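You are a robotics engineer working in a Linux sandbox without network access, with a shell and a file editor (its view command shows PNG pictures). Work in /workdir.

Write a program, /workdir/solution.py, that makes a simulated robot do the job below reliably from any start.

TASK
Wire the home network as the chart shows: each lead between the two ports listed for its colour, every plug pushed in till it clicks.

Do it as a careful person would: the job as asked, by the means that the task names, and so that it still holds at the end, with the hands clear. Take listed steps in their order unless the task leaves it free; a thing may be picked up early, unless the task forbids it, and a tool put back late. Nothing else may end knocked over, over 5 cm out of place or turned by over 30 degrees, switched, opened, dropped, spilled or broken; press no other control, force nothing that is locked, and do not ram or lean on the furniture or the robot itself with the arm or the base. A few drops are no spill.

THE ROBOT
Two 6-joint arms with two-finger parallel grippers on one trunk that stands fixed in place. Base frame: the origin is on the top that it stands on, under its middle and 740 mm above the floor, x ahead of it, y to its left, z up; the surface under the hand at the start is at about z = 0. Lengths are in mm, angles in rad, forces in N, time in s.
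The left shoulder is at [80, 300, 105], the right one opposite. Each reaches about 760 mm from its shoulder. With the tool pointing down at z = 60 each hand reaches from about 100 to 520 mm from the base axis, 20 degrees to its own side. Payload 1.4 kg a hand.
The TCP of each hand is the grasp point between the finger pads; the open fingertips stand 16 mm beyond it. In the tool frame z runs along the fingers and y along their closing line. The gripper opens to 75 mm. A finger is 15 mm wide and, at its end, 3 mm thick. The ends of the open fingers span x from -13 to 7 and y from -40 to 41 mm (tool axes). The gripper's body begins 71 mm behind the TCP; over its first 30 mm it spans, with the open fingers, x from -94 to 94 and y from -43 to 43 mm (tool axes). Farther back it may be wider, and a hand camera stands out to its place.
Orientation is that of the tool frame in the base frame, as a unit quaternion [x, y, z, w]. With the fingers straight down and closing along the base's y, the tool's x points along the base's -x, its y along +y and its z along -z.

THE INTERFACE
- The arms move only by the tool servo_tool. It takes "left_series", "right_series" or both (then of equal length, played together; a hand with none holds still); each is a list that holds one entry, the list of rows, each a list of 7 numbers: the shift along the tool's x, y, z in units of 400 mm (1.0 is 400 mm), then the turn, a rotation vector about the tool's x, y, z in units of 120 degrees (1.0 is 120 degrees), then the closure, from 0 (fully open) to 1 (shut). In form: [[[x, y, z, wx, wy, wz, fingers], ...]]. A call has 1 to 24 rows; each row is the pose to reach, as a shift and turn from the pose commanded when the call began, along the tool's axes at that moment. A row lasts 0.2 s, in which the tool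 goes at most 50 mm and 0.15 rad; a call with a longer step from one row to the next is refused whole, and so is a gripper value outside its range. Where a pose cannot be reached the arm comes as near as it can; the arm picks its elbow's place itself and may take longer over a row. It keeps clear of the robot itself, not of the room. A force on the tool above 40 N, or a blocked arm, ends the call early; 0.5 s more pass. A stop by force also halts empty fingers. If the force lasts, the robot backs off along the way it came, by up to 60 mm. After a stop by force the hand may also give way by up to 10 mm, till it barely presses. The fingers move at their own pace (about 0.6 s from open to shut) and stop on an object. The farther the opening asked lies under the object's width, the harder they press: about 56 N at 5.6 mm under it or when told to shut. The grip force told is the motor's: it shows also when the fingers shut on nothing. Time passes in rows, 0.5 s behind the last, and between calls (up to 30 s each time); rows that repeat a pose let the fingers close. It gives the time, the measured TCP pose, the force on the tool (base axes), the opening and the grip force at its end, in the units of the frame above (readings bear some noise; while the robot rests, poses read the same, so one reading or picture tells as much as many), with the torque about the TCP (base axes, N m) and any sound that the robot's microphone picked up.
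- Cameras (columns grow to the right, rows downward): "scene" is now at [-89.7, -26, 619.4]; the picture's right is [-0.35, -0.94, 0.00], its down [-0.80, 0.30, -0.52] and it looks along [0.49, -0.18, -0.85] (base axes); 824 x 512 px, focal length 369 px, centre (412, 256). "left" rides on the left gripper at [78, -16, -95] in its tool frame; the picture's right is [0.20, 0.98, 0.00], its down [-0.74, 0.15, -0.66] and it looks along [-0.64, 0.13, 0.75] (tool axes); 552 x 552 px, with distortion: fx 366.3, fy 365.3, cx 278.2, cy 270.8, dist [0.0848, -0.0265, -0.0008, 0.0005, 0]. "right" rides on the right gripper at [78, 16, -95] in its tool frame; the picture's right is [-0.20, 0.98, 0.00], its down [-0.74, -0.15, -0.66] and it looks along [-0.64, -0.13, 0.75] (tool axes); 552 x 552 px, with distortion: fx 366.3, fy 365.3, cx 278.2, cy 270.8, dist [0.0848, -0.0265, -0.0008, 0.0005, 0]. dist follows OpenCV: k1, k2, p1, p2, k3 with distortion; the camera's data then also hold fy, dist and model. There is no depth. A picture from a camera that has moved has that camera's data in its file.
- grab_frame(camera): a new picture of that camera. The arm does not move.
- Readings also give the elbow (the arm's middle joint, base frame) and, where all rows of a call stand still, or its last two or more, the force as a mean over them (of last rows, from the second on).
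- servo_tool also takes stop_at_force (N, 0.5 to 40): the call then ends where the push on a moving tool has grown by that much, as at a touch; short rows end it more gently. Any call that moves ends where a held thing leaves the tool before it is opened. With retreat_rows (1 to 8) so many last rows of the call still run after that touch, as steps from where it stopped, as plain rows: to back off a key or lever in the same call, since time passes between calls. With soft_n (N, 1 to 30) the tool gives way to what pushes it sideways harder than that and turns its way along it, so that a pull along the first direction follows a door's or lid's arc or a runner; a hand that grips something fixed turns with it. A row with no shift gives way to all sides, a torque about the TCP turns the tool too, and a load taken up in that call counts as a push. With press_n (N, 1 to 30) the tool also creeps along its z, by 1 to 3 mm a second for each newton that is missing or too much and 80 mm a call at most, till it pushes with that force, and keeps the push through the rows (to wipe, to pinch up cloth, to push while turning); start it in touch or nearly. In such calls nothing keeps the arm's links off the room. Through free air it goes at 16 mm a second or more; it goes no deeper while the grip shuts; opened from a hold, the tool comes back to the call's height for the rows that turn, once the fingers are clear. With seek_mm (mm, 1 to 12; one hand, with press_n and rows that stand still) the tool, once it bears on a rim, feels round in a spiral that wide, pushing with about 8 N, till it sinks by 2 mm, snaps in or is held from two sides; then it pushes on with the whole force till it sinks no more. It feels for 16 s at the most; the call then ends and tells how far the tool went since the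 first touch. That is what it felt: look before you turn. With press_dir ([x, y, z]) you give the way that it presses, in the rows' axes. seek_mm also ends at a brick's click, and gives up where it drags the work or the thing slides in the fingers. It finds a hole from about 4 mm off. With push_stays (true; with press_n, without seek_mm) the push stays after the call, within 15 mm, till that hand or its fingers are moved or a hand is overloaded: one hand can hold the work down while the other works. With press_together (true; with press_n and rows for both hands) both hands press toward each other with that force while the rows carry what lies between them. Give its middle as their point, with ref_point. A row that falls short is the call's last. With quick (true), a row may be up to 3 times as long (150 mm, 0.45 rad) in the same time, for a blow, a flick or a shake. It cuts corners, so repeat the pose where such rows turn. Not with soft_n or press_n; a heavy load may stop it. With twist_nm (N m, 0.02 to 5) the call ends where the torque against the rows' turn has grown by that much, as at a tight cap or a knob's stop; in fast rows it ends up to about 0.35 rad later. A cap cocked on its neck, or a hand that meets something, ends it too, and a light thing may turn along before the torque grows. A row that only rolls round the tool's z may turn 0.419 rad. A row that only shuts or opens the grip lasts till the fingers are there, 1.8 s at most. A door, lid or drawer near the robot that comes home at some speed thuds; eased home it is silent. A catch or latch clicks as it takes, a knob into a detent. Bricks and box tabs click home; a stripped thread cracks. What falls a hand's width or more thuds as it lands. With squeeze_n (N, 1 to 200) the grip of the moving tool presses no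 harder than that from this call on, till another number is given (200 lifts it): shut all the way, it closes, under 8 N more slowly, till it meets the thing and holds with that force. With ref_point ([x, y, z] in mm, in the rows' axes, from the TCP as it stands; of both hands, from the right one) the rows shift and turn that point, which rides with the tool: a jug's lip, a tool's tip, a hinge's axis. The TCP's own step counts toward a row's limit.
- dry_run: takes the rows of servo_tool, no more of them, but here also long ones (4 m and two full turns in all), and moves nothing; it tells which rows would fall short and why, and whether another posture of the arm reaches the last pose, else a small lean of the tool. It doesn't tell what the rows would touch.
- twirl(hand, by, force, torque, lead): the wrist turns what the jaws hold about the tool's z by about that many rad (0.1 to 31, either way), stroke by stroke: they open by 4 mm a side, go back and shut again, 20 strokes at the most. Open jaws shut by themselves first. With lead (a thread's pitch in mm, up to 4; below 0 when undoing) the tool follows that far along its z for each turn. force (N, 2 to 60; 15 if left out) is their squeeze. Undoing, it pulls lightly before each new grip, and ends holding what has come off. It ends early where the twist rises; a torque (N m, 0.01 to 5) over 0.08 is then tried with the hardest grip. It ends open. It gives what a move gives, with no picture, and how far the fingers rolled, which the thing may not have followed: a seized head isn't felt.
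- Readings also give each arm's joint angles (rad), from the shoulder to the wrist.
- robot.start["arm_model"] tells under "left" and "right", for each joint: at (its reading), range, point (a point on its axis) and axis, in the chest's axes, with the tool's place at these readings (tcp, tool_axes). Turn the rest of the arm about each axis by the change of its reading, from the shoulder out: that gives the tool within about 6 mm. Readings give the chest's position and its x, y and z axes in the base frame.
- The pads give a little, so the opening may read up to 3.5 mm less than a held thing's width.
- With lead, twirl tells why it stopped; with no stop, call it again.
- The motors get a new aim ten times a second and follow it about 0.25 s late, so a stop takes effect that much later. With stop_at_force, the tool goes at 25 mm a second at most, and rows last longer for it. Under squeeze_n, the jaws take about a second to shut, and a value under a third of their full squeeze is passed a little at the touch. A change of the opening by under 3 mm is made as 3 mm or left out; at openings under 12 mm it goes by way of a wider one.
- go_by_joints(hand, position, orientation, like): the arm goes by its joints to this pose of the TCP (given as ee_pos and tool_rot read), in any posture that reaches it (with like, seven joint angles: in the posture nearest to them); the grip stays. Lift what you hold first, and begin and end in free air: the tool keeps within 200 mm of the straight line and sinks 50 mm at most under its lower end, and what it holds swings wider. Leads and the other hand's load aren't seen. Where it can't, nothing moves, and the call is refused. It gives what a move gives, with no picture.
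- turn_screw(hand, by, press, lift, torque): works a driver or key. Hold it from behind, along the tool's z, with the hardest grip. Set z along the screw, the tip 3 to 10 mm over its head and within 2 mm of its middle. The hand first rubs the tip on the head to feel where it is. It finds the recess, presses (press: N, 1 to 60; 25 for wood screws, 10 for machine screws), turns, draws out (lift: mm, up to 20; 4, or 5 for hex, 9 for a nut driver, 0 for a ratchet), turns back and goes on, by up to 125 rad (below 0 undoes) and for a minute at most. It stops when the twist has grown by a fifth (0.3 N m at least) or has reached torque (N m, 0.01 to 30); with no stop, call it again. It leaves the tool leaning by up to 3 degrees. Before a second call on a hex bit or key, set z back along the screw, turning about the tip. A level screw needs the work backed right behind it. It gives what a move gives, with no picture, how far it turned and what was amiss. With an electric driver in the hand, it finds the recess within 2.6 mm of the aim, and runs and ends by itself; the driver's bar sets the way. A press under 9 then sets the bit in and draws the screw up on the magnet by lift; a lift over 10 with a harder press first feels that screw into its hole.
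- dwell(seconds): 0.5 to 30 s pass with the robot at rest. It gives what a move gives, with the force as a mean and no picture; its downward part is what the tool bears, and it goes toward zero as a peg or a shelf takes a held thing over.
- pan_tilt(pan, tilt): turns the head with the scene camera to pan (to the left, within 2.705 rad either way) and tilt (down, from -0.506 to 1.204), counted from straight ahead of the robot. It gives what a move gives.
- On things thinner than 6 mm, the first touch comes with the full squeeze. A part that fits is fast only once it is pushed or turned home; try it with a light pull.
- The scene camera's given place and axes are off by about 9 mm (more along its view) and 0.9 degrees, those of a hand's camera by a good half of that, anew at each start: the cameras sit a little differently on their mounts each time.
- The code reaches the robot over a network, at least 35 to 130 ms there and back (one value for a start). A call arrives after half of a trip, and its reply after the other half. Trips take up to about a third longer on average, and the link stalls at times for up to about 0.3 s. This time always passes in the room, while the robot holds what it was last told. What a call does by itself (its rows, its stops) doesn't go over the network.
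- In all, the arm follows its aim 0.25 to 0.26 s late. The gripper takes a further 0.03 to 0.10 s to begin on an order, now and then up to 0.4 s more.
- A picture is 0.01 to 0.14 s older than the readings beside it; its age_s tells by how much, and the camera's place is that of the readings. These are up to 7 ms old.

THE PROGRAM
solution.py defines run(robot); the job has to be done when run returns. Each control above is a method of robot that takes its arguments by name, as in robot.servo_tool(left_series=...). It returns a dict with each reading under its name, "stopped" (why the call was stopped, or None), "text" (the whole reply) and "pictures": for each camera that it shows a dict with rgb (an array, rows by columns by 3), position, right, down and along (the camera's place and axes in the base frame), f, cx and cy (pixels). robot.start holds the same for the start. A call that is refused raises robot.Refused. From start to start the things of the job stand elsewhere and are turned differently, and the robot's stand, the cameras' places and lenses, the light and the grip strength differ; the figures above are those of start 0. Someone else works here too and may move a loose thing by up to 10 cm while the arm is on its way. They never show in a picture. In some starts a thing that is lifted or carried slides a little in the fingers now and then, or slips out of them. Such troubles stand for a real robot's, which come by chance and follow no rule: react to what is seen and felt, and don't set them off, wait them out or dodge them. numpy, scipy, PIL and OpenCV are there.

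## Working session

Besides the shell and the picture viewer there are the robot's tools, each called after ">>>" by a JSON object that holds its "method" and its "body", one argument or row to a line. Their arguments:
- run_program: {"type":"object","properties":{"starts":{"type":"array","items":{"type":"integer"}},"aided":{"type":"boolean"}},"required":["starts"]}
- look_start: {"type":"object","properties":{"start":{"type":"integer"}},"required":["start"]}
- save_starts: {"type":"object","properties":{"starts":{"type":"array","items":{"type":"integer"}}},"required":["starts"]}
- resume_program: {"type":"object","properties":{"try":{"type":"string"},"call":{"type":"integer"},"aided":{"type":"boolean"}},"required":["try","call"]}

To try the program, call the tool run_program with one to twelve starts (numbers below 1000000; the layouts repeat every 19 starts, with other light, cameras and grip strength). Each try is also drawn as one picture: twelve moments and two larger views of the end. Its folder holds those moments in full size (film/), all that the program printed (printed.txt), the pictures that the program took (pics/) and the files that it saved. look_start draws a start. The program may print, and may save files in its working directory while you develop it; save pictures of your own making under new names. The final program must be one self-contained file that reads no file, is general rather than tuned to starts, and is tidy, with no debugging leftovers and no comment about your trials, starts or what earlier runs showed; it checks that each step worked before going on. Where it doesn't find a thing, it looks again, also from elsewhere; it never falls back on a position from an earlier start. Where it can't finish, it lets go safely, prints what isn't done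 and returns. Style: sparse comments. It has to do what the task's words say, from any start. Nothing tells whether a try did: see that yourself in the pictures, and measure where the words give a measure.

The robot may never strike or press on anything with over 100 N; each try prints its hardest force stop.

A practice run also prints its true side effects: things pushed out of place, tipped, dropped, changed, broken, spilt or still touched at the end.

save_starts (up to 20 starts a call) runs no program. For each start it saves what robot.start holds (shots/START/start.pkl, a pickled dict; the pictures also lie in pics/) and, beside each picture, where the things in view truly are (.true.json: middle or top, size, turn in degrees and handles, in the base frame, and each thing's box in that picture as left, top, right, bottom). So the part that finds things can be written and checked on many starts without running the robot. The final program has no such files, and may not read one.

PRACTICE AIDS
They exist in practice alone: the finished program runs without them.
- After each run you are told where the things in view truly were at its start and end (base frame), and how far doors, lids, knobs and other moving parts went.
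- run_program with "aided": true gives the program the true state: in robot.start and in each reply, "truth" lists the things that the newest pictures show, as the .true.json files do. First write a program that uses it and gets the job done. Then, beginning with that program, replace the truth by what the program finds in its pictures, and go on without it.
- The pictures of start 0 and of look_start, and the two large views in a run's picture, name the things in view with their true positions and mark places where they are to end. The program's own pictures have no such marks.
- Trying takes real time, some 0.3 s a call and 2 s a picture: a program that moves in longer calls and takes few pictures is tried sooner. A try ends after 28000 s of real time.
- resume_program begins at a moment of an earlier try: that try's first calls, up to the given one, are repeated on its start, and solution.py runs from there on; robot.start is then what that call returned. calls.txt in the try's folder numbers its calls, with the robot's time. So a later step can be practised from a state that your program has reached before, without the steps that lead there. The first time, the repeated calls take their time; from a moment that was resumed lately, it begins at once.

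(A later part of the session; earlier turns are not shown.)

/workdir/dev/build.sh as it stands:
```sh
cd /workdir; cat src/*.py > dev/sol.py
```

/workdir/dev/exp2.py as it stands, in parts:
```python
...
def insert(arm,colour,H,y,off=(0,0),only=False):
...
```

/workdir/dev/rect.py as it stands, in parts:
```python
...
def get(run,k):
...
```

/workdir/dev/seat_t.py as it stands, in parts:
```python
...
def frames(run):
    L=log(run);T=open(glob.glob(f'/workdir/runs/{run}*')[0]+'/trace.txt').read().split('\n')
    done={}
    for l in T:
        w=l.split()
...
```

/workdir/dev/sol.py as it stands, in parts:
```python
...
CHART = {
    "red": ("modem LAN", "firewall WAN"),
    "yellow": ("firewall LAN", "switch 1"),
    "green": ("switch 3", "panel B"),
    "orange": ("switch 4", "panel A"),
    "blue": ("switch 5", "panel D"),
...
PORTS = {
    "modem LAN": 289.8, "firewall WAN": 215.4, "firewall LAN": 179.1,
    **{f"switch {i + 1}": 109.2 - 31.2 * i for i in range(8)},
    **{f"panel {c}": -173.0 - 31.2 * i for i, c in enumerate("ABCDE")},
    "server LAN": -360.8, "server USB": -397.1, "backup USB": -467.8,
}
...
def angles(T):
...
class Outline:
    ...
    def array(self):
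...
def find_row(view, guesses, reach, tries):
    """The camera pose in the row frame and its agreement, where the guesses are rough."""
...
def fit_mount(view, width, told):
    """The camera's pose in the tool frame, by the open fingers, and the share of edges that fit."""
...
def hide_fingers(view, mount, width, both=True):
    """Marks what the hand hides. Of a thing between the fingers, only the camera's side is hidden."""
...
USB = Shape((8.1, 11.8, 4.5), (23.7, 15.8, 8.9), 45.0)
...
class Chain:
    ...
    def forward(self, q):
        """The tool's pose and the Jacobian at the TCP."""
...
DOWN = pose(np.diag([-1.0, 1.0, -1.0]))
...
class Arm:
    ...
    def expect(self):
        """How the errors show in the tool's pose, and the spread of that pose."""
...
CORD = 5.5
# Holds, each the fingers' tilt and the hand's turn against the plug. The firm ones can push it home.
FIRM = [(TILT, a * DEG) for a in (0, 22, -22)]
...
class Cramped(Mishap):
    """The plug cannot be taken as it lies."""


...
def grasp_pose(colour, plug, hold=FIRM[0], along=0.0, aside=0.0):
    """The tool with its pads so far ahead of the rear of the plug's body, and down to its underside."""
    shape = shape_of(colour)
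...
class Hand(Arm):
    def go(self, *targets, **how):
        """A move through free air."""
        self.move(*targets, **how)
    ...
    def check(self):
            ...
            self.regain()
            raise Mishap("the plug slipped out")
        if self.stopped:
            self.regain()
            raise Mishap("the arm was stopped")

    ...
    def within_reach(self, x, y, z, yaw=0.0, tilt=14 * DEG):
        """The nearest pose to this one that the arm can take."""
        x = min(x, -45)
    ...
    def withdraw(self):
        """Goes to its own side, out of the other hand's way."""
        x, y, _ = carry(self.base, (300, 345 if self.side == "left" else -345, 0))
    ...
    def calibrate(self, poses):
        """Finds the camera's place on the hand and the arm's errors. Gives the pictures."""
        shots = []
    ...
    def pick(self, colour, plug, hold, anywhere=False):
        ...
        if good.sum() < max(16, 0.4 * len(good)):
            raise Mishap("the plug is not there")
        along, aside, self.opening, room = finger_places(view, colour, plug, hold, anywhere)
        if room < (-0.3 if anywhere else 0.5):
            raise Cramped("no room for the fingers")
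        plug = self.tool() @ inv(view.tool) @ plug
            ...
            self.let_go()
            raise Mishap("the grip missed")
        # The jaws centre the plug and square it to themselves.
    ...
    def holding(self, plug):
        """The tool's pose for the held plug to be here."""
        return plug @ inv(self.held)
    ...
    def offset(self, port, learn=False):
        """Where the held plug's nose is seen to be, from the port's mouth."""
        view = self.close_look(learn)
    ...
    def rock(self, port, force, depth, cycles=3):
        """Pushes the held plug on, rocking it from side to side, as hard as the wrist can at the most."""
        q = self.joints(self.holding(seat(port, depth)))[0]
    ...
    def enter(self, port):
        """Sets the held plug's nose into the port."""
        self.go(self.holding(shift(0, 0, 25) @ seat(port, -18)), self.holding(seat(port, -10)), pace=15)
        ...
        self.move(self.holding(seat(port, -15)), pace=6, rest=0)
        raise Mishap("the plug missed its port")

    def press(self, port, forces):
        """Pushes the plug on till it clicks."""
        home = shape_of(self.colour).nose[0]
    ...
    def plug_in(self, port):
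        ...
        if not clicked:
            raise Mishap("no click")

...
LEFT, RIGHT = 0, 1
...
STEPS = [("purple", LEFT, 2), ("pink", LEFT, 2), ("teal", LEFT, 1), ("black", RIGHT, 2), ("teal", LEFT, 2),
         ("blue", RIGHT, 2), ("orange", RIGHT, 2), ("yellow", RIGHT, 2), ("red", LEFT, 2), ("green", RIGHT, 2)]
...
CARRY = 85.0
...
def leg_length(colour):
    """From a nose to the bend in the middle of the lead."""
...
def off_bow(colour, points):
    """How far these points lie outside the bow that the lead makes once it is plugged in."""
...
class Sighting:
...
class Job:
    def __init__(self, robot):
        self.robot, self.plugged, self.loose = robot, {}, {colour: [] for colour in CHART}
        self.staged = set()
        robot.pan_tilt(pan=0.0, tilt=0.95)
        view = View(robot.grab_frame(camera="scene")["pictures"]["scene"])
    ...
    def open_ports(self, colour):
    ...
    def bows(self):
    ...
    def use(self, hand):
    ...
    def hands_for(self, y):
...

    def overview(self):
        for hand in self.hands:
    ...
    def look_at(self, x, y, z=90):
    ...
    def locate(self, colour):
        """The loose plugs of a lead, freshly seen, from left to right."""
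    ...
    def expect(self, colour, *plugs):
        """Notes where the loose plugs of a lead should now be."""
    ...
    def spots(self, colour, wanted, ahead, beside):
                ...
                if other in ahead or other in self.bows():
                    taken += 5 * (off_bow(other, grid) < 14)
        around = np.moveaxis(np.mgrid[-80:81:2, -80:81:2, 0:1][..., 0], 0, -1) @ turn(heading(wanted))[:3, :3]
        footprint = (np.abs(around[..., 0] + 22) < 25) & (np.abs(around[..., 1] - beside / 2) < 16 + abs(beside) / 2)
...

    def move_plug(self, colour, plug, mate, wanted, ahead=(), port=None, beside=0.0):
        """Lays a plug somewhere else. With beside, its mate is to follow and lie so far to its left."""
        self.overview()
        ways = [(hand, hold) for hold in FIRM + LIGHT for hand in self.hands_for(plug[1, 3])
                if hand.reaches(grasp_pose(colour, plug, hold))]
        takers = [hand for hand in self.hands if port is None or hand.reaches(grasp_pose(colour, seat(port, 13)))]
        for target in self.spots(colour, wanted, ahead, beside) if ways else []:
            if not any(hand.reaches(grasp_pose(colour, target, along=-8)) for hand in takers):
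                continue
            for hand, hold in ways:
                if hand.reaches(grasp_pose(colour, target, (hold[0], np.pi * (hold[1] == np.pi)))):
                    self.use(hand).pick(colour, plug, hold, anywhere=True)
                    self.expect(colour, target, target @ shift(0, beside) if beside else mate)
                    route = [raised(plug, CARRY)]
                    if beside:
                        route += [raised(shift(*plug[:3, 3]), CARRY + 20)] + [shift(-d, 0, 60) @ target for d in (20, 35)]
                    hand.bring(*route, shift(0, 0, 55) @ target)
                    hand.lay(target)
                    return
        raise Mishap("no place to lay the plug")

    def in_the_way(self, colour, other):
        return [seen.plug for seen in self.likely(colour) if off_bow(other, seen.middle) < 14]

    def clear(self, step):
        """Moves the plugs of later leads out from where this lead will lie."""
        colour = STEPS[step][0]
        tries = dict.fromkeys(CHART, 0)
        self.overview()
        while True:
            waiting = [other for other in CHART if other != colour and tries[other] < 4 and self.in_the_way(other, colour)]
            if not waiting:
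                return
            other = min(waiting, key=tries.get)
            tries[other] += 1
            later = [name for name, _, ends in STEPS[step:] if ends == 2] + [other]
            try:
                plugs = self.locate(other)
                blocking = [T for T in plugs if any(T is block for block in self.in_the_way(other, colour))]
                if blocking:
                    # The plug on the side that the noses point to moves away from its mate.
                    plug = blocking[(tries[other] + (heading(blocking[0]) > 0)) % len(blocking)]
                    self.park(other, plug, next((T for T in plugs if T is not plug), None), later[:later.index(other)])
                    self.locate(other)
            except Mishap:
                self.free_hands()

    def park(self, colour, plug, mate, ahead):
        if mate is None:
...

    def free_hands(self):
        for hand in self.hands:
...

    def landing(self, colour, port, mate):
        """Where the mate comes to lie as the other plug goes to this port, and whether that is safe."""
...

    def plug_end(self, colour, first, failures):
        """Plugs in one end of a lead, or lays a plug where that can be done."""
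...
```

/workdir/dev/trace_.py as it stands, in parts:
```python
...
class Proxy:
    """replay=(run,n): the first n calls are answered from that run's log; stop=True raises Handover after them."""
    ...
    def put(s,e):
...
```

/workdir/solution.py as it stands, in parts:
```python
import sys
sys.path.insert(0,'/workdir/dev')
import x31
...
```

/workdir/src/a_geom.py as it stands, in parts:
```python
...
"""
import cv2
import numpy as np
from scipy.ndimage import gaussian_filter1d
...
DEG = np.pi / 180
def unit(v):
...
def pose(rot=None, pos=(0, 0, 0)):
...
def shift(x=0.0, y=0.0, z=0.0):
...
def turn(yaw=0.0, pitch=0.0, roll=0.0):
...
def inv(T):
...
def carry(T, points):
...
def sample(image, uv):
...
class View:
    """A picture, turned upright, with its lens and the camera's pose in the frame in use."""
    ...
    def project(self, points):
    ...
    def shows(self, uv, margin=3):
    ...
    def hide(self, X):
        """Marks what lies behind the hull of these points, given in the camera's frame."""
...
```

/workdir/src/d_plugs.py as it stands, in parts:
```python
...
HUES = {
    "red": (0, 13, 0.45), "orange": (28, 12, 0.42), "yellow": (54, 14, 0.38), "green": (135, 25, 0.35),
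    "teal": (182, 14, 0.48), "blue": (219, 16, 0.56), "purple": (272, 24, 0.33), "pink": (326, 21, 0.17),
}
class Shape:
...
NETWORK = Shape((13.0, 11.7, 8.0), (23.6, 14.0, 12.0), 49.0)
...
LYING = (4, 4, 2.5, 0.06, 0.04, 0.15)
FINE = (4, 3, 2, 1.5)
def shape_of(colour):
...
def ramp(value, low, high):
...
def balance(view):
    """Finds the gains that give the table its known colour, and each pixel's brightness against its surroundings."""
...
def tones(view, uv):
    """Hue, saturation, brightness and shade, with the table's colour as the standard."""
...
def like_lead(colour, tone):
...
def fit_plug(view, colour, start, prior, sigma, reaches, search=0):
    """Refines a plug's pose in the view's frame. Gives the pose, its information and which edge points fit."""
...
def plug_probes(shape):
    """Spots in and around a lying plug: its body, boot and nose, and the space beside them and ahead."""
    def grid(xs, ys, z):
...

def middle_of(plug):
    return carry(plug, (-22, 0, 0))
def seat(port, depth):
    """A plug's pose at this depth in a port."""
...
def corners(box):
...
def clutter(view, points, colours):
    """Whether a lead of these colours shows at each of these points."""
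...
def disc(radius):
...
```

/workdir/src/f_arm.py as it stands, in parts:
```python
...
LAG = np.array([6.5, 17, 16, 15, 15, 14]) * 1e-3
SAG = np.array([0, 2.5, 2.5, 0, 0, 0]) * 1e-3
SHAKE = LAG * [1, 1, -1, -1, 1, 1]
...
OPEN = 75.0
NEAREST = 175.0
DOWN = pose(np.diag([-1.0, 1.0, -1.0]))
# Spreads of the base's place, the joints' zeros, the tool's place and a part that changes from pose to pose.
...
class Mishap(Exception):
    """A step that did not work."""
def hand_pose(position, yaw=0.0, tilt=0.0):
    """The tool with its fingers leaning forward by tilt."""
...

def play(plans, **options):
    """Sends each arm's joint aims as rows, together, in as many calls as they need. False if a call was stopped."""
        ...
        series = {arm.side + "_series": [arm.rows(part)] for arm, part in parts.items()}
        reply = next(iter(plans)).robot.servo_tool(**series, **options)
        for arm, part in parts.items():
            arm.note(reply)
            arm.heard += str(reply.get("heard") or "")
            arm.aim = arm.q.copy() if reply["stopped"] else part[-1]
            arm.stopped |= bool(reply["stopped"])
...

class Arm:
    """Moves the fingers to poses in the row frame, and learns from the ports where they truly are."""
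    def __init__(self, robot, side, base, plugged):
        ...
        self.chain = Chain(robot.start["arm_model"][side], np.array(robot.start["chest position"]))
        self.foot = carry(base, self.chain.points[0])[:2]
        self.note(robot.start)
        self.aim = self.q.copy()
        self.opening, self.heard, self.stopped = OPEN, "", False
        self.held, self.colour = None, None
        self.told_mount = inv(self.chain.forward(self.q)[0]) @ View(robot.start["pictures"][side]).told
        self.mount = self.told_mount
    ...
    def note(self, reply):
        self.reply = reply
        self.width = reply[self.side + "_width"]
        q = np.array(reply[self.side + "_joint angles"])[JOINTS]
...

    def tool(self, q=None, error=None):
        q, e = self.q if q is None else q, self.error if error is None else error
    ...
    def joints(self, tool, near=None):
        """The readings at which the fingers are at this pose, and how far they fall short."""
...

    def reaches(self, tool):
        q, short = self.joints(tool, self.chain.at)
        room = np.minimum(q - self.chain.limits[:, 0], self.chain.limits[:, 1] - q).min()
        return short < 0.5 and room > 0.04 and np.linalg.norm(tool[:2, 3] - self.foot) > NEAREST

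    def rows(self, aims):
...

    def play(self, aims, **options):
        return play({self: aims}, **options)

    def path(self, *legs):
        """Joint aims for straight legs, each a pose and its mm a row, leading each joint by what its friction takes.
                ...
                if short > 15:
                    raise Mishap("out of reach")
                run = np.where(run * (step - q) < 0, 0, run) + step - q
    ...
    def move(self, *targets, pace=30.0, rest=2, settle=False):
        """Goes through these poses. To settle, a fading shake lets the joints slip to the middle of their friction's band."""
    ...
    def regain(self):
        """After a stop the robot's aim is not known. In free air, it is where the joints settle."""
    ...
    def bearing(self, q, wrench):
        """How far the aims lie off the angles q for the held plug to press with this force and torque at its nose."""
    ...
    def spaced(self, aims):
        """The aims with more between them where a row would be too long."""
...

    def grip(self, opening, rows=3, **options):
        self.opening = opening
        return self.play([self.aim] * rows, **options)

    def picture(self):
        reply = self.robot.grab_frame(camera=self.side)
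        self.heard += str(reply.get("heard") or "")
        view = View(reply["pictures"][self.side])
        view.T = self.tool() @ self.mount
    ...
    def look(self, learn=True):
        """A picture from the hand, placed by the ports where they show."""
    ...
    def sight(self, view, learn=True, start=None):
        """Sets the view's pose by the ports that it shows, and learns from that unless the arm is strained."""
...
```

```bash
cd /workdir && cp -r src src_old5 && python3 - <<'E'
import re
def sub(path,old,new,count=1):
    s=open(path).read()
    assert s.count(old)>=1,(path,old)
    assert count!=1 or s.count(old)==1,(path,old,s.count(old))
    open(path,'w').write(s.replace(old,new))
sub('src/a_geom.py','import cv2\n','from contextlib import suppress\n\nimport cv2\n')
f='src/f_arm.py'
sub(f,'NEAREST = 175.0\n','')
sub(f,'''        reply = next(iter(plans)).robot.servo_tool(**series, **options)
        for arm, part in parts.items():
            arm.note(reply)
            arm.heard += str(reply.get("heard") or "")
''','''        reply = next(iter(plans)).robot.servo_tool(**series, **options)
        for arm, part in parts.items():
            arm.note(reply)
''')
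s=open(f).read()
a=s.index('def play(plans');b=s.index('class Arm:')
s=s[:a]+s[b:]
s=s.replace('''    def play(self, aims, **options):
        return play({self: aims}, **options)
''','''    def play(self, aims):
        """Sends joint aims as rows, in as many calls as they need. False if a call was stopped."""
        aims = self.spaced(aims)
        for first in range(0, len(aims), 24):
            part = aims[first:first + 24]
            try:
                reply = self.robot.servo_tool(**{self.side + "_series": [self.rows(part)]})
            except self.robot.Refused as refusal:
                raise Mishap("a move was refused") from refusal
            self.note(reply)
            self.listen(reply)
            if reply["stopped"]:
                self.aim, self.stopped = self.q.copy(), True
                return False
            self.aim = part[-1]
        return True
''')
s=s.replace('''        self.opening, self.heard, self.stopped = OPEN, "", False''','''        self.opening, self.clicked, self.stopped = OPEN, False, False''')
s=s.replace('''        self.reply = reply
''','')
s=s.replace('''    def tool(self, q=None, error=None):''','''    def listen(self, reply):
        self.clicked |= any(sound in str(reply.get("heard")) for sound in ("snap", "click"))

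    def tool(self, q=None, error=None):''')
s=s.replace('''    def reaches(self, tool):
        q, short = self.joints(tool, self.chain.at)
        room = np.minimum(q - self.chain.limits[:, 0], self.chain.limits[:, 1] - q).min()
        return short < 0.5 and room > 0.04 and np.linalg.norm(tool[:2, 3] - self.foot) > NEAREST
''','''    def reaches(self, tool, spare=0.04):
        """Whether the arm can take this pose, with so much to spare in its joints and clear of its own shoulder."""
        q, short = self.joints(tool, self.chain.at)
        room = np.minimum(q - self.chain.limits[:, 0], self.chain.limits[:, 1] - q).min()
        parts = carry(self.chain.forward(q)[0], [(0, 0, 0), self.told_mount[:3, 3], (0, 0, -150), (0, 0, -250)])
        gaps = np.linalg.norm(parts - self.chain.points[0] - (0, 0, 25), axis=1)
        return short < 0.5 and room > spare and (gaps > (175, 106, 130, 130)).all()
''')
s=s.replace('''        self.foot = carry(base, self.chain.points[0])[:2]
''','')
s=s.replace('''    def grip(self, opening, rows=3, **options):
        self.opening = opening
        return self.play([self.aim] * rows, **options)
''','''    def grip(self, opening, rows=3):
        self.opening = opening
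        self.play([self.aim] * rows)
''')
s=s.replace('''        self.heard += str(reply.get("heard") or "")
''','''        self.listen(reply)
''')
open(f,'w').write(s)

f='src/d_plugs.py'
sub(f,'''def middle_of(plug):''','''def grid_on(plug, xs, ys, z):
    x, y = np.meshgrid(xs, ys, indexing="ij")
    return carry(plug, np.dstack([x, y, 0 * x + z]))


def latch_up(view, plug):
    """Above 1 where a latch shows on top, as a bump in the body's front edge and as a short bar behind that."""
    x, y = np.arange(-32, -5, 0.25), np.arange(-6, 6.1, 0.25)
    rgb = np.log(sample(view.rgb, view.project(grid_on(plug, x, y, NETWORK.rest))) + 20)
    light = rgb.max(-1)
    paling = gaussian_filter1d(gaussian_filter1d(rgb.min(-1) - light / 2, 2, axis=0, order=1), 2, axis=1)
    weight = np.maximum(paling, 0) ** 3 * (np.abs(x + 13) < 3.5)[:, None] + 1e-15
    front = x @ weight / weight.sum(0)
    ridge = (gaussian_filter1d(light, 2, axis=0) - gaussian_filter1d(light, 8, axis=0))[np.abs(x + 24.2) < 2.2]
    middles = np.array([-0.75, -0.25, 0.25, 0.75])[:, None]
    inner, outer = np.abs(y - middles) < 1.4, np.abs(np.abs(y - middles) - 3.7) < 0.7
    contrast = inner / inner.sum(1)[:, None] - outer / outer.sum(1)[:, None]
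    return np.clip((contrast @ front).max() / 0.55, 0, 2) + min(np.abs(contrast @ ridge.T).max() / 0.07, 2)


def latch_aside(view, colour, plug):
    """Of a plug on its side: by how much the latch stands out more to the left than to the right."""
    steps = []
    for side in (1, -1):
        uv = view.project(grid_on(plug, np.arange(-32, -13, 0.25), side * np.arange(3, 11, 0.2), 4))
        edge = 0.2 * np.minimum.accumulate(like_lead(colour, tones(view, uv)), axis=1).sum(1)
        step = gaussian_filter1d(edge[:-12] - edge[12:], 2)
        steps.append(step.max() - np.median(step))
    return steps[0] - steps[1]


def shortfall(view, colour, port):
    """How far the plug in a port is from home: 0 if that cannot be made out, None if no plug is there."""
    shape = shape_of(colour)
    starts = [seat(port, shape.nose[0] - short) for short in (0, 3, 6)]
    fits = [fit_plug(view, colour, T, T, (4, 0.7, 0.5, 0.01, 0.02, 0.03), FINE) for T in starts]
    plug, _, good = max(fits, key=lambda fit: fit[2].sum())
    uv = view.project(carry(plug, plug_probes(shape)[0]))
    if (view.shows(uv) & (like_lead(colour, tones(view, uv)) < 0.3)).mean() > 0.75:
        return None
    return shape.nose[0] - plug[0, 3] if good.sum() > 18 else 0.0


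def middle_of(plug):''')
E
cat > src/g_hand.py <<'E'


# ---------------------------------------------------------------- what a hand does with a plug

TILT = 30 * DEG
CRUISE = 78.0
CORD = 5.5
# Holds, each the fingers' tilt and the hand's turn against the plug. The firm ones can push it home.
FIRM = [(TILT, a * DEG) for a in (0, 22, -22)]
LIGHT = [(8 * DEG, a * DEG) for a in (0, 25, -25, 180)]
# Places for the pads, each how far ahead of the body's rear, how far off the table, and how poor a choice it is.
AT_REAR = [(d, 0, 0.1 * abs(d)) for d in (0, -2, 2, 4, 6)]
ANYWHERE = (AT_REAR + [(d, 0, 1.0) for d in (9, 12, 15)] + [(d, 5, 2.8 + 0.03 * d) for d in (0, 4, 8, 12)]
            + [(d, 0, 3.0) for d in (-26, -31, -36, -41)])
UPRIGHT, ON_SIDE, INVERTED = range(3)


class Cramped(Mishap):
    """The plug cannot be taken as it lies."""


class Unseated(Mishap):
    """The plug did not go home."""


def raised(T, z):
    return shift(0, 0, max(z - T[2, 3], 0)) @ T


def heading(plug):
    return np.arctan2(plug[1, 0], plug[0, 0])


def level(plug):
    return shift(*plug[:3, 3]) @ turn(heading(plug))


def lying(colour, x, y, yaw=0.0):
    return shift(x, y, shape_of(colour).rest) @ turn(yaw)


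def grasp_pose(colour, plug, hold=FIRM[0], along=0.0, aside=0.0):
    """The tool with its pads so far ahead of the rear of the plug's body, and down to its underside."""
    shape = shape_of(colour)
    pads = shift(*carry(plug, (shape.back + 7.5 + along, 0, 0))) @ turn(heading(plug) + hold[1])
    tilt = hold[0] + np.clip(plug[2, 0], -0.12, 0.07)
    return pads @ hand_pose((-5, aside, -shape.rest), 0, tilt) @ shift(-5, 0, -16)


class Surroundings:
    """What lies round a plug, on a half-millimetre grid. The cords of plugged leads are off the table near the row."""

    def __init__(self, view, colour, plug, plugged):
        self.shape = shape = shape_of(colour)
        xs, ys = np.arange(-100, 20, 0.5), np.arange(-40, 40.1, 0.5)
        x, y = np.meshgrid(xs, ys, indexing="ij")
        points = grid_on(level(plug), xs, ys, 3 - shape.rest)
        half = np.where(x > shape.back, shape.body[1] / 2, np.where(x > -shape.length, 4.2, CORD / 2))
        foreign = [other for other in HUES if other != colour]
        self.covered = clutter(view, grid_on(plug, xs[80:200], ys[76:85], 4), foreign).sum() > 40

        hidden = view.hidden.copy()
        for box in (shape.nose_box, shape.body_box):
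            view.hide(carry(inv(view.T) @ plug, corners(box + [[-0.5], [0.5]])))
        same, bright, white, black = (clutter(view, points, colours) for colours in ([colour], HUES, ["white"], ["black"]))
        rise = ramp(points[..., :1], -140, -50) * (0, 0, 24)
        hanging = np.any([clutter(view, points + k * rise, [other]) for k in (0.5, 0.75, 1) for other in plugged
                          if other != colour] + [points[..., 0] > -3], 0) & (rise[..., 2] > 4)
        view.hidden = hidden

        def thick(mask, radius):
            return cv2.morphologyEx(np.uint8(mask), cv2.MORPH_OPEN, disc(radius)) > 0

        own = (np.abs(y) < half) & (x < 0)
        # What is dark right beside a lead is its shadow.
        black &= cv2.dilate(np.uint8(bright | white | own), disc(11)) == 0
        self.own = own | thick(same & bright & (np.abs(y) < half + 2 + 6 * ramp(-x, 40, 70)), 1)
        near = cv2.dilate(np.uint8(self.own), disc(2)) > 0
        self.high = (thick(bright & ~near | black, 8) | thick(white | hanging, 2)) & ~near
        self.low = thick(bright | black, 2) & ~near | self.high

    def fingers(self, hold, places):
        """The best of these places, then the fingers' offset to the left, their opening and the room that they have."""
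        span, across = np.meshgrid(np.arange(-11, 5.5) if hold in FIRM else np.arange(-7, 7.5), np.arange(-28, 28.1, 0.5))
        offsets, options = across[:, 0], []
        for along, above, cost in places:
            others = self.high if above else self.low
            room = 0.5 * cv2.distanceTransform(np.uint8(~(self.own | others)), cv2.DIST_L2, 3)
            spots = carry(shift(self.shape.back + 7.5 + along) @ turn(hold[1]), np.dstack([span, across, 0 * span]))
            spots = 2 * (spots[..., 1::-1] + (40, 100))
            # The jaws must not sweep anything else in.
            met = offsets[sample(np.float32(others), spots).max(1) > 0.5]
            beyond = (offsets >= met[met >= 0].min(initial=99)) | (offsets <= met[met <= 0].max(initial=-99))
            free = np.minimum(sample(room, spots).min(1) - 1.7, np.where(beyond, -2, 5.5))
            merit = free - 0.12 * np.abs(np.abs(offsets) - (9 if along > -10 else 5))
            left, right = (np.where(side * offsets > 0, merit, -np.inf).argmax() for side in (1, -1))
            options.append((min(merit[left], merit[right]) - cost * (1 if min(free[[left, right]]) > 0 else 0.3) ,
                            along, above, offsets[[left, right]].mean(), offsets[left] - offsets[right] - 3.2,
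                            min(free[[left, right]])))
        return max(options)[1:]


class Hand(Arm):
    def go(self, *targets, **how):
        """A move through free air."""
        self.move(*targets, **how)
        self.check()
        if np.abs((self.aim - self.q) / LAG).max() > 5:
            self.regain()

    def check(self):
        if self.held is not None and self.width < max(self.gripped - 1.5, 0.7):
            self.gripped = self.width
            if self.width < 0.7:
                self.held = None
            self.regain()
            raise Mishap("the plug slipped")
        if self.stopped:
            self.regain()
            raise Mishap("the arm was stopped")

    def travel(self, target, height=CRUISE, **how):
        self.go(raised(self.tool(), height), raised(target, height), target, **how)

    def within_reach(self, x, y, z, yaw=0.0, tilt=14 * DEG):
        """The nearest pose to this one that the arm can take."""
        x = min(x, -45)
        for dx, dy in sorted(np.mgrid[-80:81:20, -100:101:20].reshape(2, -1).T.tolist(), key=np.linalg.norm):
            tool = hand_pose((x + dx, y + dy, z), yaw, tilt)
            if x + dx <= -45 and self.reaches(tool):
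                return tool
        raise Mishap("out of reach")

    def withdraw(self):
        """Goes to its own side, out of the other hand's way."""
        x, y, _ = carry(self.base, (300, 345 if self.side == "left" else -345, 0))
        if np.linalg.norm(self.tool()[:3, 3] - (x, y, 150)) > 30:
            self.go(raised(self.tool(), CRUISE), hand_pose((x, y, 150), 0, 12 * DEG), pace=40, rest=0)

    def calibrate(self, poses):
        """Finds the camera's place on the hand and the arm's errors. Gives the pictures."""
        shots = []
        for x, y, z, yaw, tilt in poses:
            self.go(self.within_reach(x, y, z, yaw * DEG, tilt * DEG), pace=40, rest=3)
            shots.append((self.picture(), self.q))
        brightest = View(self.robot.start["pictures"][self.side])
        brightest.rgb = np.max([brightest.rgb] + [view.rgb for view, _ in shots], 0)
        self.mount = fit_mount(brightest, self.width, self.told_mount)[0]
        for k, (view, self.q) in enumerate(shots):
            hide_fingers(view, self.mount, self.width)
            start, guess = None, self.tool() @ self.mount
            if k < 2:
                at = shift(*guess[:3, 3])
                start = find_row(view, [at @ turn(a * DEG, 0, b * DEG) @ shift(dx) @ inv(at) @ guess
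                                        for a in (-4, 0, 4) for b in (-3, 0, 3) for dx in (-15, 0, 15)], (40, 30), 6)[0]
            view.placed = self.sight(view, True, start)
            balance(view)
        return [view for view, _ in shots]

    def close_look(self, learn=True, both=False):
        view = self.look(learn)
        hide_fingers(view, self.mount, self.width, both)
        view.tool = view.T @ inv(self.mount)
        return view

    def hover(self, colour, plug, hold, aside=0.0):
        """Looks at a plug from just above it. Gives the picture and the plug's pose."""
        self.travel(shift(0, 0, 32) @ grasp_pose(colour, plug, hold, 0, aside), settle=True)
        view = self.close_look(both=True)
        plug, _, good = fit_plug(view, colour, plug, plug, LYING, (6,) + FINE, 18)
        if good.sum() < max(16, 0.4 * len(good)):
            raise Mishap("the plug is not there")
        return view, plug

    def latch_side(self, colour, plug, hold):
        """Looks straight along a plug that lies on its side. Positive if its latch points to the left."""
        self.opening = 60
        view, plug = self.hover(colour, plug, hold, -self.mount[1, 3])
        return latch_aside(view, colour, plug)

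    def shut(self):
        self.grip(0, 5)
        self.gripped = self.width

    def pick(self, colour, plug, hold, places=AT_REAR):
        """Takes hold of a plug. Tells which way up it lies."""
        shape = shape_of(colour)
        self.opening = 32
        view, plug = self.hover(colour, plug, hold)
        around = Surroundings(view, colour, plug, set(self.plugged.values()))
        along, above, aside, opening, room = around.fingers(hold, places)
        if room < 0.5 and places is AT_REAR:
            raise Cramped("no room for the fingers")
        self.opening, self.covered = opening if room > -1 else opening + 3, around.covered
        plug = self.tool() @ inv(view.tool) @ plug
        grasp = shift(0, 0, above * shape.rest / 6) @ grasp_pose(colour, plug, hold, along, aside)
        if room < 3.5 or abs((inv(grasp) @ self.tool())[1, 3]) > 3:
            self.go(shift(0, 0, 22) @ grasp, pace=8, settle=True)
        self.move(shift(0, 0, 18) @ grasp, shift(0, 0, -0.5) @ grasp, pace=6)
        guess, on_body, latch = inv(self.tool()) @ plug, along > -10, 0.0
        if on_body:
            view = self.close_look(learn=False, both=True)
            guess = view.tool @ guess
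            plug = fit_plug(view, colour, guess, guess, (2, 2, 2, 0.03, 0.02, 0.04), (6,) + FINE, 10)[0]
            guess, latch = inv(view.tool) @ plug, latch_up(view, plug)
        self.shut()
        if not (shape.body[2] - 2.5 < self.width < shape.body[1] + 0.3 if on_body else 1 < self.width < 8.5):
            self.let_go(self.width + 10)
            raise Mishap("the grip missed")
        # The jaws centre the plug and square it to themselves.
        pivot = shift(shape.back + 7.5 + along)
        guess = guess @ pivot
        axis, across = unit(guess[:3, 0] * (1, 0, 1)), np.array([0, np.sign(guess[1, 1]), 0])
        guess = pose(np.array([axis, across, np.cross(axis, across)]).T, guess[:3, 3] * (1, 0, 1))
        self.held, self.colour = guess @ inv(pivot), colour
        if on_body:
            view = self.close_look(learn=False)
            self.refit(view)
            latch += latch_up(view, view.tool @ self.held)
        return ON_SIDE if self.width < shape.body[1] - 2 else INVERTED if latch < 2 and shape is NETWORK else UPRIGHT

    def holding(self, plug):
        """The tool's pose for the held plug to be here."""
        return plug @ inv(self.held)

    def bring(self, *places, pace=22):
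        """Lifts the held plug, from under a cord if need be, and carries it through those of these poses that are in reach."""
        here = self.tool() @ self.held
        drawn = self.holding(shift(*(-40 * level(here)[:2, 0]), 1) @ here)
        self.go(*[drawn] * (self.covered and self.reaches(drawn)), shift(0, 0, 30) @ self.tool(), pace=12, rest=0)
        tools = [self.holding(plug) for plug in places]
        self.go(*[tool for tool in tools[:-1] if self.reaches(tool)], tools[-1], pace=pace, rest=0)

    def let_go(self, opening):
        self.held = None
        self.grip(opening)
        self.move(raised(shift(0, 0, 25) @ self.tool(), CRUISE), pace=15, rest=0)
        if self.stopped:
            self.regain()

    def lay(self, plug):
        # The hand's body clears the table only up to a certain tilt.
        plug = plug @ turn(0, max(np.arccos(np.clip(-self.holding(plug)[2, 2], -1, 1)) - 35 * DEG, 0))
        self.go(self.holding(shift(0, 0, 14) @ plug), self.holding(plug), pace=10)
        self.let_go(self.width + 10)

    def roll_route(self, colour, plug, side, way):
        """Poses that turn a plug a quarter over, like a page, while it goes so far to that side."""
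        held = inv(grasp_pose(colour, plug)) @ plug
        trials = np.mgrid[-140:-69:20, -160:161:20, -50:51:10].reshape(3, -1).T
        for x, dy, yaw in sorted(trials.tolist(), key=lambda t: np.hypot(t[0] - plug[0, 3], t[1]) + abs(t[2] - heading(plug) / DEG)):
            route = [shift(x, plug[1, 3] + dy) @ turn(yaw * DEG) @ shift(0, side * way * part, z) @ turn(0, 0, -side * roll * DEG)
                     for part, z, roll in [(0, 75, 0), (0.4, 100, 75), (1, 58, 84)]]
            tools = [T @ inv(held) for T in route]
            wrist = carry(tools[-1], (0, 0, -300))
            if TABLE[2] < wrist[1] < TABLE[3] and carry(tools[-1], (-94, 0, -71))[0] < -45 \
                    and all(self.reaches(tool, 0.3) for tool in tools[::-1]):
                return route
        return None

    def roll(self, route):
        self.bring(*route, pace=16)
        self.go(self.holding(route[-1]))
        self.held = None
        self.grip(40, 4)
        self.go(shift(0, 0, 45) @ self.tool() @ shift(0, 0, -15), pace=12, rest=0)
        self.go(self.within_reach(*carry(route[-1], (-40, 0, 0))[:2], 120), pace=25, rest=0)

    def refit(self, view):
        """Finds the plug between the fingers anew, also where it has slid. Gives the share of its edges that fit."""
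        guess = view.tool @ self.held
        plug, _, good = fit_plug(view, self.colour, guess, guess, (0.6, 0.3, 0.6, 0.01, 0.02, 0.012), FINE)
        share = good.sum() / max(len(good), 1)
        if share < 0.55:
            slid, _, better = fit_plug(view, self.colour, guess, guess, (3, 0.3, 3, 0.01, 0.1, 0.012), (6,) + FINE, 16)
            if better.sum() > max(1.25 * good.sum(), 0.55 * len(better)):
                plug, share = slid, better.mean()
        self.held = inv(view.tool) @ plug
        return share

    def offset(self, port):
        """Where the held plug's nose is seen to be, from the port's mouth."""
        return (inv(seat(port, 0)) @ self.close_look(learn=False).tool @ self.held)[:3, 3]

    def rock(self, port, force, depth, cycles=3):
        """Pushes the held plug on, rocking it from side to side, as hard as the wrist can at the most."""
        q = self.joints(self.holding(seat(port, depth)))[0]
        push, twisting = self.bearing(q, np.eye(6)[0]), self.bearing(q, 1100 * np.eye(6)[5])
        force = min(force, ((0.45 - np.abs(twisting)) / np.abs(push)).min())
        return self.play([q - SAG + force * push + way * twisting for way in (1, 1, -1, -1) * cycles + (0,)])

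    def ease(self, port, depth):
        q = self.joints(self.holding(seat(port, depth)))[0]
        self.play([q - SAG + self.bearing(q, 2 * np.eye(6)[0]) + SHAKE * a for a in (1.5, -1.2, 0.9, 0)])

    def enter(self, port):
        """Sets the held plug's nose into the port."""
        self.go(self.holding(shift(0, 0, 25) @ seat(port, -18)), self.holding(seat(port, -10)), pace=15)
        share = self.refit(self.close_look())
        if share < 0.25 or abs(np.arccos(-self.holding(np.eye(4))[2, 2]) - TILT) > 15 * DEG:
            raise Mishap("the plug has shifted between the fingers")
        lean, last = np.zeros(2), np.full(2, np.inf)
        for dither in [(0, 0), (0, 0), (0, 1.5), (0, -1.5), (1.5, 0), (-1.5, 0), (0, 3), (0, -3)]:
            back, ahead = (self.holding(seat(port, depth) @ shift(0, *lean + dither)) for depth in (-7, 3.5))
            aims, q = self.path((back, 4), (ahead, 2.5))
            self.play(aims + [aims[-1] + self.bearing(q, np.array([f, 0, 0, 0, 0, 0])) for f in (0, 1.5, 3.5, 3.5)])
            self.check()
            seen = self.offset(port)
            depth, miss = seen[0], seen[1:]
            if np.linalg.norm(miss) > 9:
                break
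            if depth > 1.2 or np.linalg.norm(miss) < 1.5 or np.linalg.norm(miss - last) < 0.4:
                self.rock(port, 12, 5, 2)
                deeper = self.offset(port)[0]
                if self.clicked or deeper > max(depth + 1.5, 2) or deeper > 4:
                    return
            lean, last = np.clip(lean - 0.8 * (miss - dither), -5, 5), miss
        raise Unseated("the plug missed its port")

    def press(self, port, forces):
        """Pushes the plug on till it clicks."""
        home = shape_of(self.colour).nose[0]
        for force in forces:
            if self.clicked or not self.rock(port, force, home - 2):
                break
        self.ease(port, home if self.clicked else home - 4)

    def push_home(self, port, colour, tilt):
        """Takes a half-seated plug with the hand low behind it, which gives a harder push, and presses it on."""
        shape = shape_of(colour)
        plug = seat(port, shape.nose[0] - 4)
        grasp = grasp_pose(colour, plug, (tilt, 0.0), -1)
        self.held = None
        self.grip(shape.body[1] + 10)
        self.go(shift(0, 0, 16) @ grasp, pace=10, settle=True)
        self.look()
        self.go(grasp, pace=5)
        self.shut()
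        self.held, self.colour = inv(self.close_look(learn=False).tool) @ plug, colour
        self.check()
        self.press(port, (24, 29, 33, 33))

    def plug_in(self, port):
        self.clicked = False
        self.enter(port)
        self.press(port, (18, 26, 26))
        for tilt in (44, 48):
            if not self.clicked:
                self.push_home(port, self.colour, tilt * DEG)
        if not self.clicked:
            raise Unseated("no click")
        self.plugged[port] = self.colour
        self.let_go(self.width + 11)

    def put_down(self):
        """Lays down what the hand holds, well back from the row. Gives that place."""
        here = self.tool() @ self.held
        target = lying(self.colour, min(here[0, 3], -60), here[1, 3], heading(here))
        with suppress(Mishap):
            if here[0, 3] > -30 and here[2, 3] > 15:
                self.go(self.holding(shift(-30 - here[0, 3]) @ here), pace=6)
            self.lay(target)
        if self.held is not None:
            self.let_go(self.width + 10)
        return target
E
```

```text
(no output)
```

```bash
cd /workdir && cat > dev/ed.py <<'E'
def sub(path,old,new,count=1):
    path='/workdir/'+path
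    s=open(path).read()
    assert s.count(old)>=1,(path,old)
    assert count!=1 or s.count(old)==1,(path,old,s.count(old))
    open(path,'w').write(s.replace(old,new))
def between(path,a,b,new):
    path='/workdir/'+path
    s=open(path).read()
    i=s.index(a);j=s.index(b,i+1) if b else len(s)
    open(path,'w').write(s[:i]+new+s[j:])
E
cd dev && python3 - <<'E'
from ed import *
f='src/g_hand.py'
between(f,'            options.append((min(merit[left]','        return max(options)','''            least = min(free[left], free[right])
            options.append((min(merit[left], merit[right]) - cost - 4 * (least < 0.3), along, above,
                            (offsets[left] + offsets[right]) / 2, offsets[left] - offsets[right] - 3.2, least))
''')
sub(f,'''class Hand(Arm):
''','''class Hand(Arm):
    gripped, covered = 0.0, False

''')
sub(f,'''        self.go(*[drawn] * (self.covered and self.reaches(drawn)), shift(0, 0, 30) @ self.tool(), pace=12, rest=0)
''','''        if self.covered and self.reaches(drawn):
            self.go(drawn, raised(drawn, CRUISE), pace=12, rest=0)
        else:
            self.go(shift(0, 0, 30) @ self.tool(), pace=12, rest=0)
''')
sub(f,'''        self.go(shift(0, 0, 45) @ self.tool() @ shift(0, 0, -15), pace=12, rest=0)
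''','''        back = self.tool() @ shift(0, 0, -25)
        self.go(back, shift(0, 0, 40) @ back, pace=10, rest=0)
''')
f='src/h_task.py'
sub(f,'''        self.staged = set()
''','''        self.staged, self.rolled = set(), {}
        self.failures, self.rebuffs = dict.fromkeys(CHART, 0), dict.fromkeys(CHART, 0)
''')
sub(f,'''                    taken += 5 * (off_bow(other, grid) < 14)
''','''                    gap = off_bow(other, grid)
                    taken += 5 * (gap < 14) + 0.1 * ramp(gap, 55, 14)
''')
between(f,'    def move_plug','    def in_the_way','''    def move_plug(self, colour, plug, mate, wanted, ahead=(), port=None, beside=0.0):
        """Lays a plug somewhere else. With beside, its mate is to follow and lie so far to its left."""
        self.overview()
        holds = LIGHT + FIRM if self.failures[colour] % 3 == 2 else FIRM + LIGHT
        ways = [(hand, hold) for hold in holds for hand in self.hands_for(plug[1, 3])
                if hand.reaches(grasp_pose(colour, plug, hold))]
        takers = [hand for hand in self.hands if port is None or hand.reaches(grasp_pose(colour, seat(port, 13)))]
        for target in self.spots(colour, wanted, ahead, beside) if ways else []:
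            if not any(hand.reaches(grasp_pose(colour, target, along=-8)) for hand in takers):
                continue
            for hand, hold in ways:
                if hand.reaches(grasp_pose(colour, target, (hold[0], np.pi * (hold[1] == np.pi)))):
                    self.use(hand).pick(colour, plug, hold, ANYWHERE)
                    self.expect(colour, target, target @ shift(0, beside) if beside else mate)
                    route = [raised(level(plug), CARRY)]
                    if beside:
                        route += [raised(shift(*plug[:3, 3]), CARRY + 20)] + [shift(-d, 0, 60) @ target for d in (20, 35)]
                    hand.bring(*route, shift(0, 0, 55) @ target)
                    hand.lay(target)
                    return
        raise Mishap("no place to lay the plug")

''')
between(f,'    def clear(self','    def park','''    def clear(self, step):
        """Moves the plugs of later leads out from where this lead will lie."""
        colour = STEPS[step][0]
        later = [name for name, _, ends in STEPS[step:] if ends == 2]
        tries = dict.fromkeys(CHART, 0)
        self.overview()
        while True:
            waiting = [other for other in CHART if other != colour and tries[other] < 4 and self.in_the_way(other, colour)]
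            if not waiting:
                return
            other = min(waiting, key=tries.get)
            tries[other] += 1
            with self.attempt(other):
                plugs = self.locate(other)
                blocking = [T for T in plugs if any(T is block for block in self.in_the_way(other, colour))]
                if blocking:
                    # The plug on the side that the noses point to moves away from its mate.
                    plug = blocking[(tries[other] + (heading(blocking[0]) > 0)) % len(blocking)]
                    ahead = later[:(later + [other]).index(other)]
                    self.park(other, plug, next((T for T in plugs if T is not plug), None), ahead)
                    self.locate(other)

''')
between(f,'    def free_hands','    def landing','''    @contextmanager
    def attempt(self, colour):
        """Where a step fails, the hands put down what they hold."""
        try:
            yield
        except Mishap as mishap:
            self.failures[colour] += 1
            self.rebuffs[colour] += isinstance(mishap, Unseated)
            for hand in self.hands:
                if hand.held is not None:
                    with suppress(Mishap):
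                        self.loose[hand.colour].append(Sighting(0.45, hand.put_down()))

''')
between(f,'    def plug_end',None,'''    def turn_over(self, hand, hold, colour, plug, mate, lie):
        """Lets go of a plug that is not upright, and rolls it a quarter turn."""
        hand.let_go(hand.width + 10)
        toward = (-70 - plug[1, 3]) if mate is None else (inv(level(plug)) @ mate)[1, 3]
        side = np.sign(toward)
        if lie == ON_SIDE:
            lean = 0.3 * self.rolled.get(colour, 0) + 0.05 * side
            side = np.sign(lean - (hand.latch_side(colour, plug, hold) if shape_of(colour) is NETWORK else 0))
        way = 40.0 if mate is None else np.clip(side * toward + 35, 30, 90)
        for hand in self.hands_for(plug[1, 3] + 150 * side):
            hold = next((hold for hold in FIRM if hand.reaches(grasp_pose(colour, plug, hold))), None)
            route = hold and hand.roll_route(colour, plug, side, way)
            if route:
                self.use(hand).pick(colour, plug, hold)
                self.rolled[colour], self.rebuffs[colour] = side, 0
                self.expect(colour, lying(colour, *route[-1][:2, 3], heading(route[-1])), mate)
                return hand.roll(route)
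        raise Cramped("no room to roll the plug")

    def plug_end(self, colour, first, shuffle):
        """Plugs in one end of a lead, or lays a plug so that this can be done."""
        plugs, ports = self.locate(colour), self.open_ports(colour)
        end = (first + self.failures[colour] // 4) % len(ports)
        plug, port = plugs[min(end, len(plugs) - 1)], ports[end]
        mate = next((T for T in plugs if T is not plug), None)
        side = 1 if port == CHART[colour][LEFT] else -1
        landing = None
        if mate is not None:
            landing, safe = self.landing(colour, port, mate)
            if not safe and colour not in self.staged:
                spot = np.array([min(mate[0, 3], -165) - 35, PORTS[port] - side * (leg_length(colour) + 45)])
                way = spot - carry(mate, (-leg_length(colour), 0, 0))[:2]
                self.move_plug(colour, mate, plug, lying(colour, *spot, np.arctan2(way[1], way[0])))
                self.staged.add(colour)
                return
        ways = [(hand, hold) for hold in FIRM for hand in self.hands_for((plug[1, 3] + 2 * PORTS[port]) / 3)
                if hand.reaches(grasp_pose(colour, plug, hold)) and hand.reaches(grasp_pose(colour, seat(port, 15)))]
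        if ways and not shuffle:
            hand, hold = ways[0]
            with suppress(Cramped):
                lie = self.use(hand).pick(colour, plug, hold)
                # A USB plug shows which way up it is only by not going in.
                if lie != UPRIGHT or shape_of(colour) is USB and self.rebuffs[colour] > 1:
                    return self.turn_over(hand, hold, colour, plug, mate, lie)
                self.expect(colour, landing)
                route = [raised(level(plug), CARRY)]
                if mate is not None and abs(mate[1, 3] - plug[1, 3]) < 100:
                    route.append(shift(min(plug[0, 3], -30), plug[1, 3] + np.clip(PORTS[port] - plug[1, 3], -120, 120), CARRY))
                hand.bring(*route, shift(-30, PORTS[port], 72))
                return hand.plug_in(port)
        if len(ports) == 1:
            wanted = lying(colour, -45, PORTS[port] + 15 * side, 35 * DEG * side)
        else:
            wanted = lying(colour, plug[0, 3], plug[1, 3] + 25 * side)
        self.move_plug(colour, plug, mate, wanted, port=port)

    def inspect(self, colours):
        """Looks at the ports of these leads. Notes which are empty, and pushes home a plug that is only part way in."""
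        view = None
        for port, colour in sorted(((port, colour) for colour in colours for port in CHART[colour]), key=lambda pair: PORTS[pair[0]]):
            with self.attempt(colour):
                if view is None or abs(view.T[1, 3] - PORTS[port]) > 50:
                    view = self.look_at(0, PORTS[port] + 25, 85)
                short = shortfall(view, colour, port) if view.placed else 0.0
                if short is None:
                    self.plugged.pop(port, None)
                elif short > 2.5:
                    self.plugged.pop(port, None)
                    self.mend(port, colour)

    def mend(self, port, colour):
        grasp = grasp_pose(colour, seat(port, 8), (44 * DEG, 0.0))
        hand = self.use(max(self.hands_for(PORTS[port]), key=lambda hand: hand.reaches(grasp)))
        hand.opening, hand.clicked = 25, False
        hand.travel(shift(0, 0, 30) @ grasp)
        hand.finish(port, colour)

    def wire(self, colour, first, ends):
        shuffle = False
        for _ in range(16):
            if 2 - len(self.open_ports(colour)) >= ends:
                return
            before = self.failures[colour]
            with self.attempt(colour):
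                self.plug_end(colour, first, shuffle)
            failed = self.failures[colour] > before
            shuffle = failed and self.failures[colour] % 4 == 2
            if failed:
                self.inspect([colour])

    def run(self):
        for _ in range(3):
            for step, (colour, first, ends) in enumerate(STEPS):
                if ends == 2 and self.open_ports(colour):
                    with self.attempt(colour):
                        self.clear(step)
                self.wire(colour, first, ends)
            self.inspect(CHART)
            if len(self.bows()) == len(CHART):
                break
        for hand in self.hands:
            with suppress(Mishap):
                hand.withdraw()
        for colour in CHART:
            for port in self.open_ports(colour):
                print(f"Not done: the {colour} lead is not in {port}.")


def run(robot):
    Job(robot).run()
''')
sub('src/a_geom.py','from contextlib import suppress','from contextlib import contextmanager, suppress')
f='src/g_hand.py'
between(f,'    def plug_in','    def put_down','''    def finish(self, port, colour):
        for tilt in (44, 48):
            if not self.clicked:
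                self.push_home(port, colour, tilt * DEG)
        if not self.clicked:
            raise Unseated("no click")
        self.plugged[port] = colour
        self.let_go(self.width + 11)

    def plug_in(self, port):
        self.clicked = False
        self.enter(port)
        self.press(port, (18, 26, 26))
        self.finish(port, self.colour)

''')
E
cat > har.py <<'E'
"""dev harness: logs calls of the skills."""
import sys,functools,pickle
sys.path.insert(0,'/workdir/dev')
import sol
from sol import *
from trace_ import Proxy,Handover
R=[None];OUT=[None];depth=[0]
def f6(T): return np.r_[T[:3,3],angles(T)/DEG]
def short(a):
    if isinstance(a,np.ndarray):
        if a.shape==(4,4): return '<'+' '.join('%.1f'%v for v in f6(a)[:3])+' | '+' '.join('%.0f'%v for v in f6(a)[3:])+'>'
        if a.dtype==bool: return f'{a.sum()}/{len(a)}'
        if a.size<10: return '['+' '.join('%.2f'%v for v in a.ravel())+']'
        return '.'
    if a is ANYWHERE: return 'ANY'
    if isinstance(a,(list,tuple)): return '('+','.join(short(x) for x in a[:6])+')'
    if isinstance(a,dict): return '{'+','.join(f'{short(k)}:{short(v)}' for k,v in a.items())+'}'
    if isinstance(a,Arm): return a.side[0].upper()
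    if isinstance(a,(float,np.floating)): return '%.2f'%a
    if isinstance(a,(str,int,bool,np.bool_,np.integer)) or a is None: return str(a)
    return '.'
_t=[0]
def CLOCK(t):
    _t[0]=(t or {}).get('clock',_t[0]);return _t[0]
def say(*a):
    r=R[0];t=getattr(r,'last',None) if 'last' in r.__dict__ else None
    print('%4d %4.0f'%(r.n-1,CLOCK(t)),' '*depth[0],*a,file=OUT[0],flush=True)
def watch(owner,name,enter=True,after=None,args=True):
    f=getattr(owner,name)
    @functools.wraps(f)
    def g(*a,**k):
        s=name+(' '+' '.join(short(x) for x in a if short(x)!='.') if args else '')
        if enter: say(s)
        depth[0]+=1
        try: r=f(*a,**k)
        except Mishap as e:
            depth[0]-=1;say(name,'MISHAP',e);raise
        depth[0]-=1
        x=after(r,*a,**k) if after else ''
        if x is not None and (not enter or r is not None or x): say((name if enter else s),'->',short(r),x)
        return r
    setattr(owner,name,g)
def fit_note(r,view,colour,*a,**k):
    R[0].put(('plug',getattr(view,'k',0),dict(T=view.T,P=r[0],colour=colour)))
def after_play(r,a,aims):
    reply=R[0].last;t=reply['text']
    if not r: return 'STOP '+str(reply['stopped'])[:150]
    if 'short' in t: return 'SHORT '+t[max(0,t.find('short')-80):][:200].replace('\n',' ')
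    if reply.get('heard') and reply['heard']!='snap': return 'heard '+str(reply['heard'])
def after_look(v,arm,learn=True):
    R[0].put(('note',v.k,dict(T=v.T,mount=arm.mount,width=arm.width,side=arm.side,placed=v.placed,held=arm.held,tool=arm.tool())))
    return None if v.placed else 'NOT PLACED'
def after_picture(v,arm): v.k=R[0].n-1
def start(robot,**k):
    R[0]=robot=Proxy(robot,**k);OUT[0]=open('trace.txt','w')
    watch(Arm,'play',False,after_play,False);watch(sol,'fit_plug',False,fit_note,False)
    watch(Surroundings,'fingers',False,lambda r,s,*a:'COVERED' if s.covered else '',False)
    watch(Arm,'look',False,after_look);watch(Arm,'picture',False,after_picture);watch(Arm,'regain')
    watch(Hand,'shut',False,lambda r,a:'w %.1f'%a.width)
    held=lambda r,a,*x,**k:'held '+short(turn(0,-TILT)@DOWN@shift(-5,0,-16)@a.held) if a.held is not None else ''
    watch(Hand,'pick');watch(Hand,'refit',False,held);watch(sol,'latch_up',False,None,False);watch(Hand,'latch_side')
    for n in('lay','plug_in','push_home','roll','put_down'): watch(Hand,n)
    watch(Hand,'rock',False,lambda r,a,*x,**k:str(np.round((a.aim-a.q)[3]*1000))+' snap'*a.clicked)
    watch(Hand,'offset',False);watch(sol,'shortfall',False,lambda r,v,*a:'k=%d'%v.k)
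    for n in('locate','move_plug','clear','plug_end','turn_over','inspect','mend'): watch(Job,n)
    def seen(r,job): robot.put(('note','scene',dict(T=job.head,k=robot.n-1,base=job.base)));return 'k=%d'%(robot.n-2)
    watch(Job,'overview',False,seen);watch(Job,'landing',False)
    for n in EXTRA: watch(*n)
    return robot
EXTRA=[]
def main(robot,act=None,**k):
    robot=start(robot,**k);job=None
    try:
        job=Job(robot);(act or Job.run)(job);job.overview()
    finally:
        if job: print('plugged',len(job.plugged),'failures',{k:v for k,v in job.failures.items() if v})
E
sh build.sh && python3 -c "import sol" && cat > x32.py <<'E'
import os,har
from har import *
def act(job):
    n=int(os.getcwd().split('start')[-1])%19
    for colour,first in {3:[('orange',RIGHT)],8:[('orange',RIGHT),('black',RIGHT)],13:[('red',LEFT)],14:[('orange',RIGHT)]}[n]:
        job.wire(colour,first,2);job.inspect([colour])
def main(robot): har.main(robot,act)
E
cd .. && sed -i 's/x31/x32/g' solution.py && cat solution.py
cd dev; cat > side_t.py <<'E'
from rect import *
for a in '031_start3:383:L 031_start13:203:R 031_start13:364:L 031_start22:336:? 031_start22:598:L 031_start8:201:R 029_start5:1731:?'.split():
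    r,k,w=a.split(':');v,P,c,k=get(r,int(k));balance(v);print(a,latch_aside(v,c,P),inv(P)[:3]@v.T[:,3])
for a in '031_start3:330 031_start3:334 031_start3:451 031_start22:213 029_start5:441 029_start5:1270 029_start5:1420 029_start0:456'.split():
    r,k=a.split(':');v,P,c,k=get(r,int(k));balance(v);print(a,latch_up(v,P))
E
python3 side_t.py
```

```text
import sys
sys.path.insert(0,'/workdir/dev')
import x32
def run(robot): x32.main(robot)
031_start3:383:L 3.155259 [-147.98013494   -9.12843532   88.96354729]
031_start13:203:R -1.1176728 [-150.0190361   -23.71879381   85.07243566]
031_start13:364:L 0.058439493 [-157.76412342   10.15396678   77.21124334]
031_start22:336:? -0.51255745 [-169.54152357  -11.50289277   86.73429431]
031_start22:598:L 0.4605795 [-153.67131544  -22.75892707   85.99892287]
031_start8:201:R -0.9161931 [-148.4400453   -20.00829095   93.2660945 ]
029_start5:1731:? -0.89216423 [-159.69922877   -3.39872755   85.26955441]
031_start3:330 0.2116743310705407
031_start3:334 0.5109882659978339
031_start3:451 0.5436525997858368
031_start22:213 0.5875823821720672
029_start5:441 1.436346276751891
029_start5:1270 2.410986008582177
029_start5:1420 2.22001058966047
029_start0:456 2.22316481537087
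```

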